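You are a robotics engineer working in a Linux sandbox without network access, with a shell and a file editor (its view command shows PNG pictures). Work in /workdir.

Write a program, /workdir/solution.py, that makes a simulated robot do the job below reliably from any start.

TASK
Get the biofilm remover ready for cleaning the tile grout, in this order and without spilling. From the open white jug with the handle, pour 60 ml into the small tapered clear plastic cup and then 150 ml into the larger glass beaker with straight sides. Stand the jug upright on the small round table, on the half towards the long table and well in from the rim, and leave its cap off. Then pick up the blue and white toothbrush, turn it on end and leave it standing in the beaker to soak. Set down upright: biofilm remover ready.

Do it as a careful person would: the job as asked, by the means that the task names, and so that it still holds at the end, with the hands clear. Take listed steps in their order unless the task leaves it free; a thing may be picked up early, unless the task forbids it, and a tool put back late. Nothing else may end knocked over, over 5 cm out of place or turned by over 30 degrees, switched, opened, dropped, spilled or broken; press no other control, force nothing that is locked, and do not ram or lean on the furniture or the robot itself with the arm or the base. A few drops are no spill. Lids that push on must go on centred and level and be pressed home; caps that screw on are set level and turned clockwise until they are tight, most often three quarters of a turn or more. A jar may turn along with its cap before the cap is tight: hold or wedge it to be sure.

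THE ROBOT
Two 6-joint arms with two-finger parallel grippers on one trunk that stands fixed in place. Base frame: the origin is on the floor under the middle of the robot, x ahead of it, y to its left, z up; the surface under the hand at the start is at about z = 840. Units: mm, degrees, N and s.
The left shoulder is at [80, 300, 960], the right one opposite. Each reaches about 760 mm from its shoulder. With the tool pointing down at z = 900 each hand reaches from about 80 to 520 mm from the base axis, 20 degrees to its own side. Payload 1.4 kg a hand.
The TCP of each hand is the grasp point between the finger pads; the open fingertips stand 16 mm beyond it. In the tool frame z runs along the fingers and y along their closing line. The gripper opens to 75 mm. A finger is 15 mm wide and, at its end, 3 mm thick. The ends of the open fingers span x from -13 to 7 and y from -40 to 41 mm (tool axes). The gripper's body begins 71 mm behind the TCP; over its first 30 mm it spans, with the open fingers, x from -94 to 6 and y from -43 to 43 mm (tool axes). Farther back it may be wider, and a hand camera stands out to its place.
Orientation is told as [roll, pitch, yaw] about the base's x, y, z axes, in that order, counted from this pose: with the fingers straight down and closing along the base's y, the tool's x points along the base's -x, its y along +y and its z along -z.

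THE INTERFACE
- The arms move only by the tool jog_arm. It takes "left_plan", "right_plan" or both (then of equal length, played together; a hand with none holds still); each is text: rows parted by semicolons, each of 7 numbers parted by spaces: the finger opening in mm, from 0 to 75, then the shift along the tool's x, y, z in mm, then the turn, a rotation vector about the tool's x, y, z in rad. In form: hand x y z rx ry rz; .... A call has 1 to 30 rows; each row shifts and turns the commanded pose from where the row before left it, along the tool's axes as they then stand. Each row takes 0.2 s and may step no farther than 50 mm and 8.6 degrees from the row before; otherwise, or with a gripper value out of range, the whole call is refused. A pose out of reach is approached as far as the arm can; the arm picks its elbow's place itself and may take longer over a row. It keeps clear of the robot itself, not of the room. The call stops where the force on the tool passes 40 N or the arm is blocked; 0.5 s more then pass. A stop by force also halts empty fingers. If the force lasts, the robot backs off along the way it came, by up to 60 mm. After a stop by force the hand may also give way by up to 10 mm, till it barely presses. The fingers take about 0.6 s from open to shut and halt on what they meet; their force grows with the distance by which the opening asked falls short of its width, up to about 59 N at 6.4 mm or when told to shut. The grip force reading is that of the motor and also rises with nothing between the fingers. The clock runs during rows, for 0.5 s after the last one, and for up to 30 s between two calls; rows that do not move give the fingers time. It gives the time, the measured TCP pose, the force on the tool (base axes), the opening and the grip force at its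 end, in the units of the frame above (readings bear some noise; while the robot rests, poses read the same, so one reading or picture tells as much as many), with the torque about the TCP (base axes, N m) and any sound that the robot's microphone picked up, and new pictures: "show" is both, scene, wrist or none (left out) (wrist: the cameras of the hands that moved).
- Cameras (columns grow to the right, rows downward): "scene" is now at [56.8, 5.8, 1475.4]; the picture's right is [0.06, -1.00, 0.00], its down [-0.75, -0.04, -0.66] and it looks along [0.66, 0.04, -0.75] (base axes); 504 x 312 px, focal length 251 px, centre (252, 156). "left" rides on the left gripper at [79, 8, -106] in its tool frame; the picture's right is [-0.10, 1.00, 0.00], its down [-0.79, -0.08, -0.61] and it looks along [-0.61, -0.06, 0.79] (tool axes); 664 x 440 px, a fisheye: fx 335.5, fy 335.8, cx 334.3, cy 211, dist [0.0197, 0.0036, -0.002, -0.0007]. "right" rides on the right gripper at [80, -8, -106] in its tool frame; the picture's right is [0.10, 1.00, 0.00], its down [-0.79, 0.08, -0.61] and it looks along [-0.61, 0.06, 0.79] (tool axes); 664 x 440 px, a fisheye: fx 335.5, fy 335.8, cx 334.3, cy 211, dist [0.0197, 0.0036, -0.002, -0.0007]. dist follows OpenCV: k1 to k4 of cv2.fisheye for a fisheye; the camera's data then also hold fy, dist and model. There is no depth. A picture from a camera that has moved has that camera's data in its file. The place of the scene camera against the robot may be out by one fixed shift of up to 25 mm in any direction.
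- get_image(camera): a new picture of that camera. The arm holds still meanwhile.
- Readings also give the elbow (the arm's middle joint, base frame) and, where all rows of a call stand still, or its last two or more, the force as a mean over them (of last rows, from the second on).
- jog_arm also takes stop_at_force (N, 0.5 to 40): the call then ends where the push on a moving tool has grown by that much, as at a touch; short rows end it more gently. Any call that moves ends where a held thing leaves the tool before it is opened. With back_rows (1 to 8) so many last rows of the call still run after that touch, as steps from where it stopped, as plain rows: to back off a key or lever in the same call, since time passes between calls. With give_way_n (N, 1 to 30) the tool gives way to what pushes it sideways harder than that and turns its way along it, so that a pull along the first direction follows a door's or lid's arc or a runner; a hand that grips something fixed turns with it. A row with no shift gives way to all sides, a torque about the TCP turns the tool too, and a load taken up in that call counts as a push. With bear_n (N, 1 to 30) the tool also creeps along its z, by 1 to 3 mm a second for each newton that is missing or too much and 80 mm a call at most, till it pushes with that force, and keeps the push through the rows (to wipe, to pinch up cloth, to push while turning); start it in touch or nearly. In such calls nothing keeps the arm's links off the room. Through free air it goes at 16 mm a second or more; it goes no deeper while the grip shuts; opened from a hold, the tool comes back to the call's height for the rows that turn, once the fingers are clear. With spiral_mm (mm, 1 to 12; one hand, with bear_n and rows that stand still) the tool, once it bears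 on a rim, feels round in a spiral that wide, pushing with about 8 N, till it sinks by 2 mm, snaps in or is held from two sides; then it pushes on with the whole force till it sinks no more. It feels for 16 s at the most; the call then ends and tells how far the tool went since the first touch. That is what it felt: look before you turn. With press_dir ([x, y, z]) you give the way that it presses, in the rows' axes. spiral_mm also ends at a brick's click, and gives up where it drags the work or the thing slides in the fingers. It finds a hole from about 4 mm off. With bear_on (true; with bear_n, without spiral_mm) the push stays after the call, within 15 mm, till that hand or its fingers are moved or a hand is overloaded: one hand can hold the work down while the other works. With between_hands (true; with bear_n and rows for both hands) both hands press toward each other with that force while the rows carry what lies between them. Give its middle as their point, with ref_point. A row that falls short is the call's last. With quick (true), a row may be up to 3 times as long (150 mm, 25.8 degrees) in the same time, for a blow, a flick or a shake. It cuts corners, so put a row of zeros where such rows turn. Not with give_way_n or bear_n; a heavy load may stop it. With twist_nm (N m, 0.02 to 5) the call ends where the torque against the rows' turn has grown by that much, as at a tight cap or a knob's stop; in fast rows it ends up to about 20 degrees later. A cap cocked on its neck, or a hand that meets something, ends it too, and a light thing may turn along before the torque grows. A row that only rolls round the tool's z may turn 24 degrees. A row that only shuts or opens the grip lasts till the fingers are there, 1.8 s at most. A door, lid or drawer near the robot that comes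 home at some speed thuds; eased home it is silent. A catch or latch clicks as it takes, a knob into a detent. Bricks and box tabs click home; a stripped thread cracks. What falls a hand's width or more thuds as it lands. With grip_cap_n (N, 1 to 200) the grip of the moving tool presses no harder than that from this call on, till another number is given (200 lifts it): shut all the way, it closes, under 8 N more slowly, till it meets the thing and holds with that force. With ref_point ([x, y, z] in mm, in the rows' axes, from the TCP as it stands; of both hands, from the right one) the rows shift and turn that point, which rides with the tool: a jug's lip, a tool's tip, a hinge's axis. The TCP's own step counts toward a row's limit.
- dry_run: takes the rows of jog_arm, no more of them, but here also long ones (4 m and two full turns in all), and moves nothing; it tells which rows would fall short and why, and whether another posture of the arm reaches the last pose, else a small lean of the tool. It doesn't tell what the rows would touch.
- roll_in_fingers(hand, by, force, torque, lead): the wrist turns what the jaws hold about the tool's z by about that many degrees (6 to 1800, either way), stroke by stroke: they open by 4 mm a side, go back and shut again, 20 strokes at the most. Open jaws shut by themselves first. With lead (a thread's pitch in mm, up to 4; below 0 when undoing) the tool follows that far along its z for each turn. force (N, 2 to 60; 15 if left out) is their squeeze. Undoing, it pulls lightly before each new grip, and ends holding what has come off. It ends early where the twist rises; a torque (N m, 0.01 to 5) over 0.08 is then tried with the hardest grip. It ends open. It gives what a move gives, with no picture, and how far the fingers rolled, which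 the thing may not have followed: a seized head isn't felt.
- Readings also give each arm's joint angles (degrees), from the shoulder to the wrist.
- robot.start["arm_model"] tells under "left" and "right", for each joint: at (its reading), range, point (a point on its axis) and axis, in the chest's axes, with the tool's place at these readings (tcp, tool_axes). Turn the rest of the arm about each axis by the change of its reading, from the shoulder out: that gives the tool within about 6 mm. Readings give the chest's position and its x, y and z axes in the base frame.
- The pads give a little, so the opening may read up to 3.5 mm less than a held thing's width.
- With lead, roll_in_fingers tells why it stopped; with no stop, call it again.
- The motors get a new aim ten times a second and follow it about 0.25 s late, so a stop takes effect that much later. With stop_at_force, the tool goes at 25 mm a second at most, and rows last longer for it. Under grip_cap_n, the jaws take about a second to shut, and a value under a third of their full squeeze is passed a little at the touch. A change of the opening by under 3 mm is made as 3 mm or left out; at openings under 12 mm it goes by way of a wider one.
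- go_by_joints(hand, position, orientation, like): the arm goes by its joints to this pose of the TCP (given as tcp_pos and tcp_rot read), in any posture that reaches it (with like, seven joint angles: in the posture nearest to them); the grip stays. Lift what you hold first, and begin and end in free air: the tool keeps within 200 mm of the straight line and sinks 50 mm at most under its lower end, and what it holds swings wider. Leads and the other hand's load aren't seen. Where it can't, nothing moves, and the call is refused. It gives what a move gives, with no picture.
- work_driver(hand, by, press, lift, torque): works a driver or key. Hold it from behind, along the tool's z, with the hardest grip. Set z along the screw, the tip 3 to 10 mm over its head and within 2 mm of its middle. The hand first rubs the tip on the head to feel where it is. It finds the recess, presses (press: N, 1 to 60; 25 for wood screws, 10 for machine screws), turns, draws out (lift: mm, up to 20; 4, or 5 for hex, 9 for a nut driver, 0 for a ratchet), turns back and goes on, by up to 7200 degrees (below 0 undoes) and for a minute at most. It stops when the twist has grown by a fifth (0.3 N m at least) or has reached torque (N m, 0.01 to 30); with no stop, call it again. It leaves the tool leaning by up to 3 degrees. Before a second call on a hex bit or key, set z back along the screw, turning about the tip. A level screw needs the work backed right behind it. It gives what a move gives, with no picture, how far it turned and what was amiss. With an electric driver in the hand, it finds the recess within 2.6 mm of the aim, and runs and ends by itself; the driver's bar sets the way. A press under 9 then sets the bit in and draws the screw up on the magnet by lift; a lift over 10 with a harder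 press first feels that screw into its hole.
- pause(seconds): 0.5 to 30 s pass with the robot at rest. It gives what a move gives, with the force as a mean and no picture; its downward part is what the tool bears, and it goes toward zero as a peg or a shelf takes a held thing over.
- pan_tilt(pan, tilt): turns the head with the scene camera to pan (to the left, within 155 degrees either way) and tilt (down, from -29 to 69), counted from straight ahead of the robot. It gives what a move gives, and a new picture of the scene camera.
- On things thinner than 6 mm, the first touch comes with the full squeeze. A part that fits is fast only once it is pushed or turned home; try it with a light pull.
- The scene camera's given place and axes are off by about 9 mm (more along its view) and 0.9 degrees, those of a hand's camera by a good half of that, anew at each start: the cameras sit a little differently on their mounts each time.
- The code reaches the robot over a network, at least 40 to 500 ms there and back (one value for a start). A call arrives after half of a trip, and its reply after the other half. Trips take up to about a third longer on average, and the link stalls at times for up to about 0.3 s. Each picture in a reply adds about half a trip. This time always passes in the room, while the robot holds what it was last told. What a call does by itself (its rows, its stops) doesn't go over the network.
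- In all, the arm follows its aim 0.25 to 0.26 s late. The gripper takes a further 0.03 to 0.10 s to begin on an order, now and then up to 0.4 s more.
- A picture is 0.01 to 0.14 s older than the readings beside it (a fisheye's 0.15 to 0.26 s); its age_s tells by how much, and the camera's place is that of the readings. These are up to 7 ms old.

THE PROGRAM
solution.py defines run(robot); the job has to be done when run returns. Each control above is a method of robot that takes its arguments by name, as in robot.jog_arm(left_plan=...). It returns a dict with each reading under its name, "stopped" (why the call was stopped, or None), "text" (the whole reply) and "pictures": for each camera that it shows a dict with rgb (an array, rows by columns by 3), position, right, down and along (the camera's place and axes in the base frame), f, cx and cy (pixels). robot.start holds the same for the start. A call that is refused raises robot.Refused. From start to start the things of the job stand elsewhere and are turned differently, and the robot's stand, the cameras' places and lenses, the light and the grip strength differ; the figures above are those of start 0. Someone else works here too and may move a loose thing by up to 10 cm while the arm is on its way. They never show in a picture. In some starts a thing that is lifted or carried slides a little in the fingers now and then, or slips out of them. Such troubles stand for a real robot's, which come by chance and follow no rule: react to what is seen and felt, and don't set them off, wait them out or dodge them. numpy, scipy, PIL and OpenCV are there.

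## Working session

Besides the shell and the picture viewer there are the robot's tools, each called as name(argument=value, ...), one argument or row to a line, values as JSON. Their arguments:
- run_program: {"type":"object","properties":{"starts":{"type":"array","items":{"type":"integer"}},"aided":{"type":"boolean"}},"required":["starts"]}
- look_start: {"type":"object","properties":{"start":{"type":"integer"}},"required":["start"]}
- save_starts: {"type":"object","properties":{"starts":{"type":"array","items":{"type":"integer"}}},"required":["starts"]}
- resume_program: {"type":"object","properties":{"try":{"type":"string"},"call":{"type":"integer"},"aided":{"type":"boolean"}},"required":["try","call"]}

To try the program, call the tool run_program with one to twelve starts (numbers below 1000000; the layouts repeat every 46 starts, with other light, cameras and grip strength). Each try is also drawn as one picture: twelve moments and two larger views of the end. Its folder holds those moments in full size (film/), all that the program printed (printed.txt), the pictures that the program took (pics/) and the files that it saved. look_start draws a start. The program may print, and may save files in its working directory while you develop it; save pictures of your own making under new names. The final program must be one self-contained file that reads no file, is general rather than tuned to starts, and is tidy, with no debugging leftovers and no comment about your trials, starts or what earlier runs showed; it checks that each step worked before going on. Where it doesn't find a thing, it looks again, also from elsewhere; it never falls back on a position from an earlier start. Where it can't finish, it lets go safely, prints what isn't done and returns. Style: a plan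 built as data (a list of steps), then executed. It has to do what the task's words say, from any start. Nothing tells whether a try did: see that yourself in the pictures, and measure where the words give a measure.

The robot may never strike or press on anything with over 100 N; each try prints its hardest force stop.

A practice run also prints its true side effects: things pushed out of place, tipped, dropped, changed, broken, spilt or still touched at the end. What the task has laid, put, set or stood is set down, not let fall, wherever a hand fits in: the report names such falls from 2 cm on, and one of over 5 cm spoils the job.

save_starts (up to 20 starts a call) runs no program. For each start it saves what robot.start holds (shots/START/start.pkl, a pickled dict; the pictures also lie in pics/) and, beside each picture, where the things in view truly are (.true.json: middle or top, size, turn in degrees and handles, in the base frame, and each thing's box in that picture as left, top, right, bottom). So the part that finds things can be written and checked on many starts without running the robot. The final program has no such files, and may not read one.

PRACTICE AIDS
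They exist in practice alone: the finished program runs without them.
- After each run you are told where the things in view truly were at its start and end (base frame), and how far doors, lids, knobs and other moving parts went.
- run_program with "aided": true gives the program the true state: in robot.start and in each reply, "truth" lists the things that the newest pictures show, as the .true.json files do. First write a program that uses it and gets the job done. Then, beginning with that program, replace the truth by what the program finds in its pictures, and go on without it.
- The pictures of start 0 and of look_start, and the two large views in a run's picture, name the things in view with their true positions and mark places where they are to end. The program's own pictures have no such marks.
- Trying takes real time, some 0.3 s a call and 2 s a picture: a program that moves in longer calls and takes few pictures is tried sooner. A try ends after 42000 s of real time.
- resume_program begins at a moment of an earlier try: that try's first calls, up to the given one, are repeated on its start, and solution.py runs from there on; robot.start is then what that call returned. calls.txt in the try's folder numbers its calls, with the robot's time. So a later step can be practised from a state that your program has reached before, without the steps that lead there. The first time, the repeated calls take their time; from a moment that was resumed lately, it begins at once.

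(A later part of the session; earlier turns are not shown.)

```bash
cd /workdir; cat src/g_job.py
```

```text
# ---------------------------------------------------------------- the job

class Dose:
    """A pour that is timed by the gauge. Pictures tell no time, so the robot's clock is reckoned on between moves."""
    ALLOWANCE = 1.03  # The stream weakens before the jug is tipped back, so the aim is a little high.

    def __init__(self, job, pour, gauge, amount):
        self.job, self.pour, self.gauge, self.amount, self.before = job, pour, gauge, amount, job.poured[pour.name]
        self.trip = self.epoch = 0.0
        job.right.wait(0.5)
        self.set_clock()
        gauge.zero([job.left.picture(0.0) for _ in range(3)], self.before, 1.25 * amount + 20)
        job.right.wait(0.5)
        self.trip = max(0.04, (job.right.time - 0.5 - self.now()) / 5.5)
        self.set_clock()
        self.flow = Flow(pour.onset + job.late - self.before / pour.ml_a_degree, pour.ml_a_degree, self.before,
                         self.now(), job.stance(pour.side).tilt)

    def set_clock(self):
        self.epoch = self.job.right.time + self.trip / 2 - time.process_time()

    def now(self):
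        return self.epoch + time.process_time()

    def sleep(self, seconds):
        time.sleep(max(seconds, 0.0))
        self.epoch += max(seconds, 0.0)

    def onset(self):
        return self.flow.likely(self.flow.onset) + self.before / self.pour.ml_a_degree

    def tip(self, tilt):
        """Tips the jug. A lip that stays high tells that the hand rests on something, so the pour goes on higher up."""
        goal = self.pour.at(tilt)
        self.job.bring(goal)
        self.set_clock()
        stance = self.job.stance(self.pour.side)
        self.flow.tipped(self.job.right.time, stance.tilt)
        if stance.lip[2] > goal.lip[2] + 14:
            self.pour.lip = self.pour.lip + 10 * UP

    def read(self, after):
        self.sleep(after)
        asked, view = self.now(), self.job.left.picture(0.0)
        self.epoch += 1.5 * self.trip
        self.flow.weigh(asked + self.trip / 2 - view.age, self.gauge.volumes, self.gauge.read(view))
        self.job.poured[self.pour.name] = self.flow.likely(self.flow.poured)

    def run(self):
        """Tips the jug until it runs well, watches the level rise and tips it back in time."""
        flow, trip, amount, looks = self.flow, self.trip, self.ALLOWANCE * self.amount, 2
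        for _ in range(50):
            poured, stream = flow.forecast(self.now() + trip / 2 + 0.35)
            short, wait = amount - poured, max(0.0, 0.3 - 1.5 * trip if looks else 0.45 - trip)
            if short < max(stream * (wait + 1.5 * trip + 0.2), 0.02 * amount):
                self.sleep(min(short / max(stream, 1.0), 2.0))
                break
            wanted = np.clip(short / (1.6 + 2 * trip), 6.0, 6.0 + amount / 7.5)
            tilt = min(flow.tilt_for(wanted, self.now() + 1.0), flow.tilt + 4, self.pour.onset + 16)
            if looks > (stream > 5) and tilt > flow.tilt + 0.9 and short > stream * (1.6 + 3 * trip):
                self.tip(tilt)
                looks = 0
            else:
                self.read(wait)
                looks += 1
        self.tip(flow.tilt - 10)
        for after in (0.8, 0.3, 0.3):
            self.read(after)


class Job:
    """The steps of the job, and what is known of the table and the things on it."""

    def __init__(self, robot):
        self.robot = robot
        self.left, self.right = Arm(robot, 'left'), Arm(robot, 'right')
        self.table, self.places = None, {}
        self.load, self.last_seen, self.side, self.brush_grip = None, None, 90.0, None
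        self.poured, self.late = {'cup': 0.0, 'beaker': 0.0}, 0.0

    # ------------------------------------------------------------ moving about and looking

    def posts(self, *without):
        posts = [post for name, pose in self.places.items() if name not in without for post in posts_of(name, pose)]
        if self.table is not None:
            posts += [(*place(self.table, [LONG_TABLE_EDGE + 230, y, 0])[:2], 160, 175) for y in range(500, 1200, 100)]
        return posts

    def travel(self, arm, goal):
        busy = (self.right if arm is self.left else self.left).cloud()
        if arm is self.left and self.load:
            busy = np.vstack([busy, place(self.load.pose, JUG_CLOUD)])
        goal = within_reach(arm.hand, arm.as_read(goal), 4.0)
        for _ in range(3):
            if not arm.steer(plan_travel(arm, goal, self.posts(), busy)):
                raise Trouble('the %s arm met something on its way' % arm.hand)
            if all(gap(arm.read, goal) < [40, 10]):
                return
            arm.jump(within_reach(arm.hand, arm.read, 10.0))
        raise Trouble('the %s arm does not get where it should' % arm.hand)

    def look(self, arm):
        """A view from a hand, set right by the planks and the known things, whose places it brings up to date."""
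        arm.correct(blend(arm.pose, shifted(arm.read, arm.offset * [1, 1, 0]), 0.5))
        view = arm.picture()
        flat, value = register(view, self.table, self.places)
        arm.learn(view)
        if flat and value > 0.6:
            for name in [name for name in self.places if name != 'pail' and in_sight(view, name, self.places) > 0.6]:
                pose, value = nudge(view, THINGS[name], self.places[name], 6.0)
                if value > THINGS[name].sure and np.linalg.norm(pose[0] - self.places[name][0]) < 18:
                    self.places[name] = blend(self.places[name], pose, 0.6)
        if arm is self.right:
            self.shift_map(-arm.offset * [1, 1, 0], view)
        return view

    def shift_map(self, by, view):
        """Keeps the places in the terms of the right arm, which does the work."""
        self.table, view.pose = shifted(self.table, by), shifted(view.pose, by)
        self.places = {name: shifted(pose, by) for name, pose in self.places.items()}
        for arm in (self.left, self.right):
            arm.offset = arm.offset + by

    def look_at(self, arm, target, azimuth, distance, slope):
        arm.opening = WIDE_OPEN
        self.travel(arm, plan_look(arm, target, azimuth, distance, slope, self.posts()))
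        return self.look(arm)

    def find(self, name, views, radius=None):
        """Searches pictures for a thing, all over the small table or so far round its last place."""
        thing, old = THINGS[name], self.places.get(name)
        spots = place(self.table, block(*[(-half, half) for half in OVAL + 20], (0, 0), thing.step)[::2])
        taken = [(x, y, 0.85 * r + 0.7 * thing.posts[0][1], 1) for x, y, r, high in self.posts(name) if high > 30]
        spots = spots[(inside(self.table, spots) > -20) & ~within(spots + UP / 2, taken)]
        headings = [0] if thing.round else np.arange(0, 360, 12)
        if radius:
            spots = np.vstack([spots[np.linalg.norm(spots - old[0], axis=1) < radius], old[0]])
            headings = [0] if thing.round else heading_of(old) + np.arange(-48, 49, 12)
        pose = search(views, thing, spots, headings, thing.step)[0]
        value = max(likeness(view, thing, pose[0][None], pose[1][None], 1.0, True)[0] for view in views)
        if radius:
            near, near_value = nudge(views[-1], thing, old, 5.0)
            if near_value > max(thing.sure, value * (0.8 if isinstance(thing, Vessel) else 1.0)):
                pose, value = near, near_value
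        if value > thing.sure:
            self.places[name] = pose
        return value > thing.sure

    def see(self, name, azimuth, distance, slope):
        """Finds a thing again with the right hand's camera; from other sides, then from afar, if need be."""
        target = self.places[name][0] + THINGS[name].posts[0][2] / 2.5 * UP
        for aside, farther, radius in ((0, 0, 125), (-30, 70, 160), (25, 70, None)):
            if self.find(name, [self.look_at(self.right, target, azimuth + aside, distance + farther, slope)], radius):
                return
        self.survey()

    def survey(self):
        """Finds the small table and the things on it."""
        for arm in (self.left, self.right):
            arm.opening = WIDE_OPEN
            if self.table is None:
                arm.follow([shifted(arm.pose, [-50, 0, 130])])
            self.travel(arm, PARK[arm.hand])
        for pan, tilt in ((-12, 42), (-24, 47), (2, 36)):
            scene = View(self.robot.pan_tilt(pan=pan, tilt=tilt)['pictures']['scene'])
            table, value = find_table(scene)
            if value > 0.7:
                break
        else:
            raise Trouble('the small table was not found')
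        self.table, self.places, views = table, {}, []
        for name in ('pail', 'jug', 'brush', 'cap'):
            self.find(name, [scene])
        for arm, x, y, azimuth in SURVEY:
            arm = getattr(self, arm)
            views.append(self.look_at(arm, place(self.table, [x, y, 40]), azimuth, 370, 36))
            if len(views) > 1:
                self.travel(arm, PARK[arm.hand])
                scene.pose = match_level(scene, self.places)[0]
                missing = [name for name in THINGS if name not in self.places and not self.find(name, views + [scene])]
                if set(missing) <= {'cap'}:
                    return
        raise Trouble('the %s was not found' % missing[0])

    def close_look(self, point):
        """Sets the right arm's pose right against a point of the jug before it; False if the jug is not there."""
        arm, known = self.right, self.places['jug']
        seen, value = locate([arm.picture()], THINGS['jug'], known, np.array(point), 12.0, (2.0, 2.0, 1.5))
        miss = place(seen, point) - place(known, point)
        if value < 0.4 or np.linalg.norm(miss) > 45 or abs(miss @ arm.pose[1][:, 1]) > 24:
            return False
        arm.correct(compose(compose(known, invert(seen)), arm.pose))
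        return True

    # ------------------------------------------------------------ the jug

    def choose_grips(self):
        """The grips on the jug from which both vessels are poured into well, the best first."""
        costs = []
        for grip in BODY_GRIPS:
            plans = [plan_pours(Site(self.places, grip), name, self.places[name][0]) for name in ('cup', 'beaker')]
            costs.append(sum(weight * (plan[0][0] if plan else 1000) for weight, plan in zip((1, 0.5), plans))
                         - 1.2 * grip[0][0] + 0.3 * grip[0][2])
        return [BODY_GRIPS[k] for k in np.argsort(costs) if costs[k] < min(costs) + 8]

    def see_jug(self):
        jug = self.places['jug']
        self.see('jug', radial(jug[0]) + np.clip(wrap(heading_of(jug) - radial(jug[0])), -30, 30), 310, 29)

    def twist_jug(self, grip, way):
        """Takes the standing jug by its neck and turns it on the table."""
        arm, pose = self.right, compose(self.places['jug'], grip)
        arm.opening = NECK_OPENING
        self.travel(arm, backed(pose, 50))
        arm.settle(backed(pose, 50))
        if not self.close_look(NECK):
            return
        arm.shift([pose])
        arm.settle(pose)
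        arm.grip(0, grip_cap_n=200)
        if 25 < arm.width < 42:
            held = compose(invert(self.places['jug']), arm.pose)
            arm.follow([shifted(compose(jug, held), -3 * UP) for jug in way[1:]], 12)
            self.places['jug'] = flat_on_table(compose(arm.pose, invert(held)))
            arm.follow([arm.pose])
        arm.grip(NECK_OPENING + 6)
        arm.follow([backed(arm.pose, 50)], 15)

    def grasp_jug(self, grip):
        arm, (far, near, goal) = self.right, approach(self.places['jug'], grip)
        self.travel(arm, far)
        for pose in (far, near):
            arm.shift([pose])
            arm.settle(pose)
            if not self.close_look([-63.5, 0, 115]):
                return False
        arm.settle(near, 1.5)
        arm.shift([goal])
        arm.grip(0, grip_cap_n=200)
        self.load = Load(arm, grip)
        if not (56 < arm.width < 66 and self.see_load() and self.load.grip[0][0] > grip[0][0] - 9):
            self.leave_jug()
        return self.load is not None

    def see_load(self, view=None):
        """Looks how the jug sits in the hand; False if it cannot be told or has slid too far."""
        load, view, jug = self.load, view or self.right.picture(0.2, fingers=False), THINGS['jug']
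        seen, value = locate([view], jug, load.pose, load.grip[0], (7, 3, 8), (1.5, 4, 0.5))
        if value < 0.85 * load.clear:
            wider = locate([view], jug, load.pose, load.grip[0], (14, 4, 20), (2, 10, 0.5))
            seen, value = max((seen, value), wider, key=lambda one: one[1])
        if value < 0.45:
            return False
        load.grip, load.clear = compose(invert(seen), self.right.pose), value
        return load.grip[0][0] > -36 and load.grip[0][2] < 152

    def leave_jug(self):
        arm = self.right
        arm.grip(WIDE_OPEN)
        back = -unit(arm.pose[1][:, 2] * [1, 1, 0])
        start, self.load = shifted(arm.pose, arm.command[0] - arm.read[0]), None
        arm.follow([shifted(start, 80 * back + 4 * UP), shifted(start, 105 * back + 30 * UP)], 15)

    def take_jug(self):
        if self.load:
            return
        grips = None
        for _ in range(9):
            self.see_jug()
            grips = grips or self.choose_grips()
            jug, posts = self.places['jug'], self.posts('jug')
            handy = [grip for grip in grips if can_take(jug, grip, posts)]
            stroke = None if handy else plan_twist(jug, grips[0], posts, self.table)
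            handy += [grip for grip in BODY_GRIPS if can_take(jug, grip, posts, 3.0)]
            if stroke:
                self.twist_jug(*stroke)
            elif not handy:
                raise Trouble('the jug is out of reach')
            elif self.grasp_jug(handy[0]):
                self.carry([upright(shifted(self.places.pop('jug'), 38 * UP), 90)])
                return
        raise Trouble('the jug could not be picked up')

    def carry(self, way, wary=True):
        for stance in way:
            self.bring(stance)
            if not self.see_load() and wary:
                raise Trouble('the jug does not sit well in the hand')

    def bring(self, stance):
        self.last_seen = self.load.pose
        if not self.load.move(stance.pose()):
            raise Trouble('the jug met something on its way')

    def stance(self, side):
        """The held jug's stance, taken as tipping to a side."""
        lip, rot = place(self.load.pose, lip_on_jug(side)), self.load.pose[1]
        axis = rot @ towards(side + 90)
        return Stance(lip, wrap(bearing(axis) - 90 - side), side, math.degrees(math.acos(min(1.0, rot[2, 2]))))

    def straighten(self, stance):
        """Draws the tilted jug back from a vessel and brings it upright."""
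        site, ahead, goals = Site(self.places, self.load.grip), radial(stance.lip), [beside(stance)]
        for back in (130, 180, 80, 230):
            for swing in (0, -12, 12):
                lip = ARM_BASE['right'] + rz(swing) @ (stance.lip - back * towards(ahead) - ARM_BASE['right'])
< truncated lines 309-350 >
...   elif Glimpse(view, vessel, known).share > 0.9 and lookup(view.open, view.project(known[0])) > 0.5:
                seen = locate([view], vessel, known, vessel.height / 2 * UP, 3.0, 0.5)[0]
                view.pose = compose(compose(known, invert(seen)), view.pose)
                arm.correct(compose(view.pose, invert(arm.mount)))
                return view
        raise Trouble('the left hand does not get to see into the ' + name)

    def prepare(self, name):
        """Plans a pour and the way to it, and sets the left hand to watch it."""
        for _ in range(3):
            site, known = Site(self.places, self.load.grip), dict(self.places)
            plans = ((pour, self.way_to(site, pour.poised())) for _, pour in plan_pours(site, name, known[name][0])[:20])
            pour, way = next((plan for plan in plans if plan[1]), (None, None))
            if pour is None:
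                raise Trouble('there is no way to pour into the ' + name)
            view = self.watch(name, np.vstack([np.vstack([place(stance.pose(), JUG_CLOUD),
                                                          arm_cloud('right', compose(stance.pose(), site.grip))])
                                               for stance in pour.stances() + way]))
            if max(np.linalg.norm(self.places[one][0] - known[one][0]) for one in ('cup', 'beaker')) < 12:
                site, spot = Site(self.places, self.load.grip), pour.spot + self.places[name][0] - known[name][0]
                return Pour(site, name, spot, pour.heading, pour.side), way, Gauge(view, THINGS[name], self.places[name])
        raise Trouble('the %s does not stay in its place' % name)

    def aim_lip(self, pour, gauge, way):
        """Brings the jug's lip over a vessel in stages, each set right by sight; False if the vessel has left its place."""
        self.carry(way[:-1])
        last = pour.at(pour.onset + self.late - 10)
        for stance, doubt in ((way[-1], 12.0), (pour.poised(), 6.0), (last, 5.0)):
            self.bring(stance)
            own, watch = self.right.picture(0.2, fingers=False), self.left.picture(0.0)
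            if not self.see_load(own):
                raise Trouble('the jug does not sit well in the hand')
            if gauge.is_gone(watch):
                return False
            if not self.sight_lip(pour, own, watch, doubt) and stance is not last:
                raise Trouble('the jug is not seen over the ' + pour.name)
        return True

    def sight_lip(self, pour, own, watch, doubt):
        """Corrects the jug's pose by where both hands' cameras see it against the vessel; False if neither does."""
        arm, vessel, known, sightings = self.right, THINGS[pour.name], self.places[pour.name], []
        jug, lip, middle = self.load.pose, lip_on_jug(pour.side), 0.7 * vessel.height * UP
        for spread, lean, along in ((doubt, 2.0, 10.0), (2 * doubt, 3.5, 30.0)):
            seen, value = locate([watch], THINGS['jug'], jug, lip, spread, lean)
            if value > 0.38:
                sightings.append((place(seen, lip) - place(jug, lip), place(jug, lip) - watch.pose[0], 2.0, along))
                break
        rot = blend(jug, seen, 0.6 * (value > 0.38))[1]
        own.cover('right', arm.width)
        own.blind(own.project(place(jug, JUG_BODY)))
        seen, value = locate([own], vessel, known, middle, doubt, 1.0)
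        if value > 0.25 and Glimpse(own, vessel, seen).share > 0.3:
            sightings.append((place(known, middle) - place(seen, middle), place(known, middle) - own.pose[0], 3.5, 20.0))
        arm.correct(compose((place(jug, lip) + fuse(sightings, doubt) - rot @ lip, rot), self.load.grip))
        return bool(sightings)

    def dose(self, pour, gauge, amount):
        """Pours into a vessel, and tops up if that leaves it short."""
        dose = Dose(self, pour, gauge, amount)
        for _ in range(3):
            dose.run()
            if self.poured[pour.name] > 0.93 * amount:
                break
        self.late = 0.7 * (dose.onset() - pour.onset)

    def pour(self, name, amount):
        for _ in range(3):
            if self.poured[name] > 0.85 * amount:
                return
            self.take_jug()
            pour, way, gauge = self.prepare(name)
            self.side = pour.side
            if self.aim_lip(pour, gauge, way):
                self.dose(pour, gauge, amount)
            self.carry([pour.poised()], False)
            self.straighten(pour.poised())
        if self.poured[name] < 0.85 * amount:
            raise Trouble('too little has run into the ' + name)

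    def stand_jug(self):
        for _ in range(3):
            self.take_jug()
            self.travel(self.left, PARK['left'])
            load, site = self.load, Site(self.places, self.load.grip)
            spots = zip(range(12), plan_stand(load.grip, self.posts(), self.table, self.places['brush']))
            plans = ((jug, site.carry(self.stance(90), upright(jug, 90))) for _, jug in spots)
            jug, way = next((plan for plan in plans if plan[1]), (None, None))
            if jug is None:
                raise Trouble('there is no place to stand the jug')
            self.carry(way, False)
            self.set_down(jug)
            self.see_jug()
            foot = self.places['jug'][0]
            if place(invert(self.table), foot)[0] > -45 and inside(self.table, foot) > 75:
                return
        raise Trouble('the jug does not stand where it should')

    def set_down(self, jug):
        load = self.load
        for high, borne in ((30, 1.0), (12, 1.0), (-8, 1.0), (-3, 0.5), (0, 0.0)):
            self.last_seen = load.pose
            load.move(shifted(jug, high * UP), borne)
        self.right.jump(self.right.read)
        self.places['jug'] = flat_on_table(load.pose)
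        self.leave_jug()

    # ------------------------------------------------------------ the toothbrush

    def grasp_brush(self, grip):
        arm = self.right
        arm.opening = BRUSH_OPENING
        above = shifted(compose(self.places['brush'], grip), 45 * UP)
        self.travel(arm, above)
        arm.settle(above)
        expected = self.places['brush'][0]
        if not self.find('brush', [arm.picture()], 40) or np.linalg.norm(self.places['brush'][0] - expected) > 28:
            return False
        pose = compose(self.places['brush'], grip)
        arm.shift([shifted(pose, 12 * UP)])
        arm.settle(shifted(pose, 12 * UP))
        arm.shift([shifted(pose, -14 * UP)], 6)
        arm.grip(0, grip_cap_n=25)
        held = compose(invert(self.places['brush']), arm.pose)
        self.brush_grip = (np.array([held[0][0], grip[0][1], grip[0][2]]), grip[1])
        away = 12 * unit((pose[0] - self.places['beaker'][0]) * [1, 1, 0])
        arm.follow([shifted(pose, 10 * UP + away / 2), shifted(pose, 45 * UP + away)], 12)
        if 7 < arm.width < 22:
            del self.places['brush']
            return True
        self.brush_grip = None
        arm.grip(BRUSH_OPENING)
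        return False

    def carry_brush(self, goal):
        if not self.right.follow(plan_brush_way(self.right.pose, goal, self.brush_grip, self.posts(), self.left.cloud(), self.table)):
            raise Trouble('the toothbrush met something on its way')

    def lay_brush(self):
        """Lays the toothbrush where it can be taken with an upending grip."""
        self.carry_brush(shifted(compose(plan_relay(self.brush_grip, self.posts(), self.table), self.brush_grip), 45 * UP))
        self.lower_brush()

    def lower_brush(self):
        """Sets the toothbrush down under where it is."""
        arm, brush = self.right, compose(self.right.pose, invert(self.brush_grip))
        pose = shifted(arm.pose, (TABLE + 5 - place(brush, BRUSH_CLOUD)[:, 2].min()) * UP)
        arm.follow([shifted(pose, -8 * UP)], 8)
        self.places['brush'], self.brush_grip = flat_on_table(brush), None
        arm.grip(BRUSH_OPENING)
        arm.follow([shifted(pose, 50 * UP)], 12)

    def take_brush(self):
        if self.brush_grip is not None:
            return
        for _ in range(6):
            self.see('brush', radial(self.places['brush'][0]), 260, 48)
            brush, posts = self.places['brush'], self.posts('brush')
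            if (grip := first_grip(brush, UPENDING_GRIPS, posts, 8)) is not None:
                if self.grasp_brush(grip):
                    return
            elif (grip := first_grip(brush, MOVING_GRIPS, posts, 10)) is not None:
                if self.grasp_brush(grip):
                    self.lay_brush()
            elif first_grip(brush, UPENDING_GRIPS + MOVING_GRIPS, self.posts('brush', 'jug'), 10) is not None:
                self.stand_jug()
            else:
                raise Trouble('the toothbrush is out of reach')
        raise Trouble('the toothbrush could not be picked up')

    def sight_brush(self, views):
        """Corrects the right arm's pose by where pictures from two sides show the held toothbrush."""
        if not 7 < self.right.width < 22:
            raise Dropped()
        brush = compose(self.right.pose, invert(self.brush_grip))
        seen, value = locate(views, HeldBrush(), brush, np.zeros(3), 13.0, 3.0)
        if value > HeldBrush.sure:
            self.right.correct(compose(seen, self.brush_grip))

    def poise_brush(self):
        """Holds the toothbrush head down over the beaker; returns the azimuth along which the hand points."""
        for _ in range(3):
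            beaker = self.places['beaker'][0]
            azimuth = plan_dip(beaker, self.brush_grip, self.posts())
            pose = compose(dipped(beaker, azimuth, 128), self.brush_grip)
            busy = np.vstack([arm_cloud('right', shifted(pose, -low * UP - back * towards(azimuth)))
                              for low in (0, 125) for back in (0, 95)])
            sides = [azimuth + np.arange(*span, 5) for span in ((130, 156), (55, 96))]
            self.watch('beaker', busy, sides[0], 300)
            if np.linalg.norm(self.places['beaker'][0] - beaker) < 15:
                self.carry_brush(shifted(pose, 12 * UP))
                self.right.follow([pose], 15)
                self.right.settle(pose)
                views = [self.watch('beaker', busy, side, 300) for side in sides]
            if np.linalg.norm(self.places['beaker'][0] - beaker) < 15:
                self.sight_brush(views)
                return azimuth
        raise Trouble('the beaker does not stay in its place')

    def brush_stands(self):
        """Whether the left hand's camera sees the toothbrush's blue grip over the beaker."""
        view, beaker = self.left.picture(), self.places['beaker'][0]
        poses = [head_down(beaker - out * towards(azimuth) + 3 * UP, azimuth, lean)
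                 for azimuth in range(0, 360, 6) for out, lean in ((28, 32), (14, 25), (0, 18))]
        grips = np.array([place(pose, along_brush(-66, -20, 4)) for pose in poses])
        return lookup(blur(view.field('blue'), 2.5), view.project(grips)).mean(1).max() > 0.25

    def soak_brush(self):
        self.take_brush()
        arm, grip, azimuth = self.right, self.brush_grip, self.poise_brush()
        high, low, lowest, leaning = (compose(dipped(self.places['beaker'][0], azimuth, *dip), grip)
                                      for dip in ((114, 0), (50, 0), (12, 2), (1, 8)))
        for pose in (high, low):
            arm.shift([pose])
            arm.settle(pose)
        arm.shift([lowest, leaning], 8)
        self.brush_grip = None
        arm.grip(BRUSH_OPENING + 12)
        arm.shift([shifted(leaning, up * UP - back * towards(azimuth)) for back, up in ((10, 14), (95, 20))])
        if not self.brush_stands():
            raise Trouble('the toothbrush does not stand in the beaker')

    # ------------------------------------------------------------ the end, and setbacks

    def park(self):
        for arm in (self.right, self.left):
            self.travel(arm, PARK[arm.hand])

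    def let_go(self):
        """Takes the hand away from what has slipped out of it."""
        arm = self.right
        arm.wait(1.0)
        arm.command = arm.read
        if self.load:
            self.places['jug'] = (on_table(place(self.last_seen, JUG_MASS_CENTRE)), rz(heading_of(self.last_seen)))
            arm.grip(WIDE_OPEN)
            arm.follow([shifted(arm.pose, 20 * UP - 100 * unit(arm.pose[1][:, 2] * [1, 1, 0]))], 15)
        self.load, self.brush_grip = None, None

    def put_down(self):
        """Sets down whatever the right hand holds: in a free place, or else where it is."""
        try:
            if self.load:
                if self.stance(self.side).tilt > 15:
                    self.straighten(self.stance(self.side))
                self.stand_jug()
            elif self.brush_grip is not None:
                self.lay_brush()
        except Dropped:
            self.let_go()
        except Trouble:
            if self.load:
                self.set_down(beside(self.stance(self.side)).pose())
            elif self.brush_grip is not None:
                self.lower_brush()

    def attempt(self, step, arguments):
        """Does a step; after a slip or other trouble it frees the hand, looks over the table and tries again."""
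        troubles = 0
        for retry in range(6):
            try:
                if retry:
                    self.survey()
                return step(self, *arguments)
            except Dropped:
                self.let_go()
            except Trouble:
                troubles += 1
                self.put_down()
                if troubles > 2:
                    raise
        raise Trouble('things keep slipping from the hand')


# Views of the small table: the hand, the point of the table that it looks at and the azimuth it looks along.
SURVEY = [('left', 60, 110, -60), ('left', 60, 110, -25), ('right', 0, 0, 25), ('left', 0, 0, -45), ('right', 0, 0, 55)]

PLAN = [
    ('look over the table', Job.survey, ()),
    ('pick up the jug', Job.take_jug, ()),
    ('pour 60 ml into the cup', Job.pour, ('cup', 60.0)),
    ('pour 150 ml into the beaker', Job.pour, ('beaker', 150.0)),
    ('stand the jug on the small table', Job.stand_jug, ()),
    ('pick up the toothbrush', Job.take_brush, ()),
    ('stand the toothbrush in the beaker', Job.soak_brush, ()),
    ('take the hands clear', Job.park, ()),
]


def run(robot):
    job = Job(robot)
    for index, (words, step, arguments) in enumerate(PLAN):
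        try:
            job.attempt(step, arguments)
        except (Trouble, Dropped, robot.Refused) as trouble:
            print('Stopped: %s. Not done: %s.' % (trouble, '; '.join(words for words, _, _ in PLAN[index:])))
            with contextlib.suppress(Trouble, Dropped, robot.Refused):
                job.put_down()
                job.park()
            return
    print('Biofilm remover ready: about %(cup).0f ml in the cup, %(beaker).0f ml in the beaker.' % job.poured)
```

```bash
cd /workdir; sed -n 300,355p src/g_job.py; cat src/f_arm.py
```

```text
        axis = rot @ towards(side + 90)
        return Stance(lip, wrap(bearing(axis) - 90 - side), side, math.degrees(math.acos(min(1.0, rot[2, 2]))))

    def straighten(self, stance):
        """Draws the tilted jug back from a vessel and brings it upright."""
        site, ahead, goals = Site(self.places, self.load.grip), radial(stance.lip), [beside(stance)]
        for back in (130, 180, 80, 230):
            for swing in (0, -12, 12):
                lip = ARM_BASE['right'] + rz(swing) @ (stance.lip - back * towards(ahead) - ARM_BASE['right'])
                goals.append(Stance(lip, 0.5 * (stance.heading + ahead), stance.side, 0.0))
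        for goal in goals:
            way = site.carry(stance, goal)
            if way:
                return self.carry(way, False)
        raise Trouble('there is no way back from the pour')

    def way_to(self, site, stance):
        """Stances that take the jug to a tilted one, upright for as long as there is room."""
        start = self.stance(stance.side)
        legs = [site.carry(start, beside(stance)), site.carry(beside(stance), stance)]
        if all(legs):
            return legs[0][:-1] + [max(legs[0][-1], legs[1][0], key=lambda s: s.lip[2])] + legs[1][1:]
        return site.carry(start, stance)

    def misses(self, view, name, least):
        """Whether a picture that should show a vessel in its place does not."""
        glimpse = Glimpse(view, THINGS[name], self.places[name])
        return (glimpse.share > 0.4 and in_sight(view, name, self.places) > 0.6
                and nudge(view, glimpse, self.places[name], 5.0)[1] < least)

    def find_vessels(self, names):
        """Looks from higher up, and from two sides, for vessels that have left their places."""
        target = self.places[names[0]][0] + 30 * UP
        views = [self.look_at(self.left, target, azimuth, 340, 38) for azimuth in (-25, -55)]
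        for name in names:
            if not (self.find(name, views, 125) or self.find(name, views)):
                raise Trouble('the %s was not found again' % name)

    def watch(self, name, busy, azimuths=range(80, 205, 5), nearest=200):
        """A view into a vessel from the left hand, which keeps clear of the busy points and is set right by it."""
        arm, vessel, other = self.left, THINGS[name], 'cup' if name == 'beaker' else 'beaker'
        for least, other_least in ((0.25, 0.13), (0.22, -1.0), (0.18, -1.0), (0.18, -1.0)):
            post = posts_of(name, self.places[name])[0]
            self.travel(arm, plan_watch(arm, post, busy, self.posts(), azimuths, nearest))
            arm.wait(0.6)
            view = self.look(arm)
            known = self.places[name]
            missed = [one for one, bar in ((name, least), (other, other_least)) if self.misses(view, one, bar)]
            if missed:
                self.find_vessels(missed)
            elif Glimpse(view, vessel, known).share > 0.9 and lookup(view.open, view.project(known[0])) > 0.5:
                seen = locate([view], vessel, known, vessel.height / 2 * UP, 3.0, 0.5)[0]
                view.pose = compose(compose(known, invert(seen)), view.pose)
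                arm.correct(compose(view.pose, invert(arm.mount)))
                return view
        raise Trouble('the left hand does not get to see into the ' + name)


# ---------------------------------------------------------------- the arms

class Dropped(Exception):
    """What the hand held has left it."""


class Arm:
    """One arm. `read` is the tool's pose as the motors tell it, `pose` the same corrected by the cameras."""

    def __init__(self, robot, hand):
        self.robot, self.hand = robot, hand
        self.note(robot.start)
        self.command, self.opening = self.read, WIDE_OPEN
        self.offset, self.twist = np.zeros(3), np.eye(3)
        self.mount = compose(invert(self.read), View(robot.start['pictures'][hand]).pose)

    def note(self, reply):
        self.read = np.array(reply[self.hand + '_tcp_pos'], float), from_angles(*reply[self.hand + '_tcp_rot'])
        self.width, self.squeeze = reply[self.hand + '_width'], reply[self.hand + '_finger_force']
        self.time = reply['time_s']
        return reply

    @property
    def pose(self):
        return self.as_true(self.read)

    def as_true(self, pose):
        return pose[0] + self.offset, pose[1] @ self.twist

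    def as_read(self, pose):
        return pose[0] - self.offset, pose[1] @ self.twist.T

    def cloud(self):
        return arm_cloud(self.hand, self.pose)

    def picture(self, rest=0.4, fingers=True):
        """A view from the hand once it has rested, blind where its own gripper is, or only the gripper's body."""
        time.sleep(rest)
        view = View(self.robot.get_image(camera=self.hand)['pictures'][self.hand])
        view.cover(self.hand, self.width if fingers else 160)
        self.read = compose(view.pose, invert(self.mount))
        view.pose, view.pivot = compose(self.pose, self.mount), self.pose[0]
        return view

    def correct(self, pose):
        self.offset, self.twist = pose[0] - self.read[0], self.read[1].T @ pose[1]

    def learn(self, view):
        """Takes over what a corrected picture tells about the tool's true pose."""
        self.correct(compose(view.pose, invert(self.mount)))
        self.offset[2] *= 0.6

    def play(self, commands, **options):
        """Sends commanded poses as rows; False if the arm was stopped on the way.

        Rows count from the last command, so where the arm falls short, it is told anew where it is.
        """
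        for first in range(0, len(commands), 30):
            rows = []
            for pose in commands[first:first + 30]:
                shift, rot = compose(invert(self.command), pose)
                rows.append('%.1f %.3f %.3f %.3f %.5f %.5f %.5f' % (self.opening, *shift, *np.radians(turn_of(rot))))
                self.command = pose
            reply = self.note(self.robot.jog_arm(**{self.hand + '_plan': ';'.join(rows)}, **options))
            if reply['stopped']:
                self.command = self.read
                if 'held thing left' in reply['stopped']:
                    raise Dropped()
                return False
            if any('out of reach' in key for key in reply):
                self.command = self.read
                return self.jump(within_reach(self.hand, self.read, 3.0))
        return True

    def steer(self, goals, step=36.0):
        """Commands poses in the motors' terms, by straight steps; False if the arm was stopped."""
        commands, last = [], self.command
        for goal in (within_reach(self.hand, goal, 1.0) for goal in goals):
            count = int(max(gap(last, goal) / [1.3 * step, 8])) + 1
            commands += [blend(last, goal, (k + 1) / count) for k in range(count)]
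            last = goal
        return self.play(commands)

    def follow(self, poses, step=36.0):
        return self.steer(map(self.as_read, poses), step)

    def settle(self, pose, within=2.5):
        """Makes up for the way in which the soft joints leave the tool off a pose."""
        for _ in range(2):
            goal = self.as_read(pose)
            miss, askew = goal[0] - self.read[0], turn_of(goal[1] @ self.read[1].T)
            if np.linalg.norm(miss) < within or np.linalg.norm(miss) > 30 or np.linalg.norm(askew) > 7:
                return
            self.steer([(self.command[0] + 0.9 * miss, turn(0.7 * askew) @ self.command[1])])

    def shift(self, poses, step=12.0):
        """Like follow, but keeps the allowance that the command has over the tool's present pose."""
        extra = self.command[0] - self.read[0]
        return self.follow([shifted(pose, extra) for pose in poses], step)

    def grip(self, opening, **options):
        self.opening = opening
        self.play([self.command] * 3, **options)

    def jump(self, command, splits=3):
        """Goes by the joints, which a heavy load does not hinder; in halves where the whole way is refused."""
        try:
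            reply = self.note(self.robot.go_by_joints(hand=self.hand, position=command[0].tolist(),
                                                      orientation=angles_of(command[1])))
        except self.robot.Refused:
            if not splits:
                return False
            halfway = chain(self.hand, (joints(self.hand, self.command)[0] + joints(self.hand, command)[0]) / 2)[0]
            return self.jump(halfway, splits - 1) and self.jump(command, splits - 1)
        self.command = self.read if reply['stopped'] else command
        return not reply['stopped']

    def wait(self, seconds):
        self.note(self.robot.pause(seconds=float(np.clip(seconds, 0.5, 30))))


class Load:
    """The jug in the right hand. The joints sag under it and stick, and are commanded so as to allow for both."""
    STICKING, MOST_TRAIL = np.array([0.25, 0.7, 0.35, 0.6, 0.3, 0.3]), np.array([1.2, 2.0, 1.5, 3.5, 2.5, 3.5])

    def __init__(self, arm, grip):
        self.arm, self.grip, self.weight, self.borne, self.clear = arm, grip, 9.0, 0.0, 0.7
        self.trail = np.array([self.STICKING, -self.STICKING])

    @property
    def pose(self):
        return compose(self.arm.pose, invert(self.grip))

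    def sag(self, q):
        return self.weight * give('right', q, place(invert(self.grip), JUG_MASS_CENTRE))

    def check(self):
        if self.arm.width < 45 or self.arm.squeeze < 10:
            raise Dropped()

    def move(self, jug, borne=1.0):
        """Brings the jug to a pose, with the arm bearing a share of its weight."""
        goal, now, last = (joints('right', pose)[0] for pose in
                           (self.arm.as_read(compose(jug, self.grip)), self.arm.read, self.arm.command))
        rising, moving = (goal > now).astype(int), np.abs(goal - now) > 0.2
        each = np.arange(6)
        slack = np.where(moving, self.trail[rising, each], now - last - self.borne * self.sag(now))
        command = np.clip(goal - borne * self.sag(goal) - slack * (borne == 1), JOINT_LOW, JOINT_HIGH)
        arrived = self.arm.jump(chain('right', command)[0])
        self.check()
        self.borne, then = borne, joints('right', self.arm.read)[0]
        if arrived and borne == 1:
            change = np.where(moving, then - command - self.sag(then) - slack, 0.0)
            self.trail += 0.45 * change
            self.trail[rising, each] += 0.25 * change
            self.trail = np.clip(self.trail, -self.MOST_TRAIL, self.MOST_TRAIL)
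        return arrived
```

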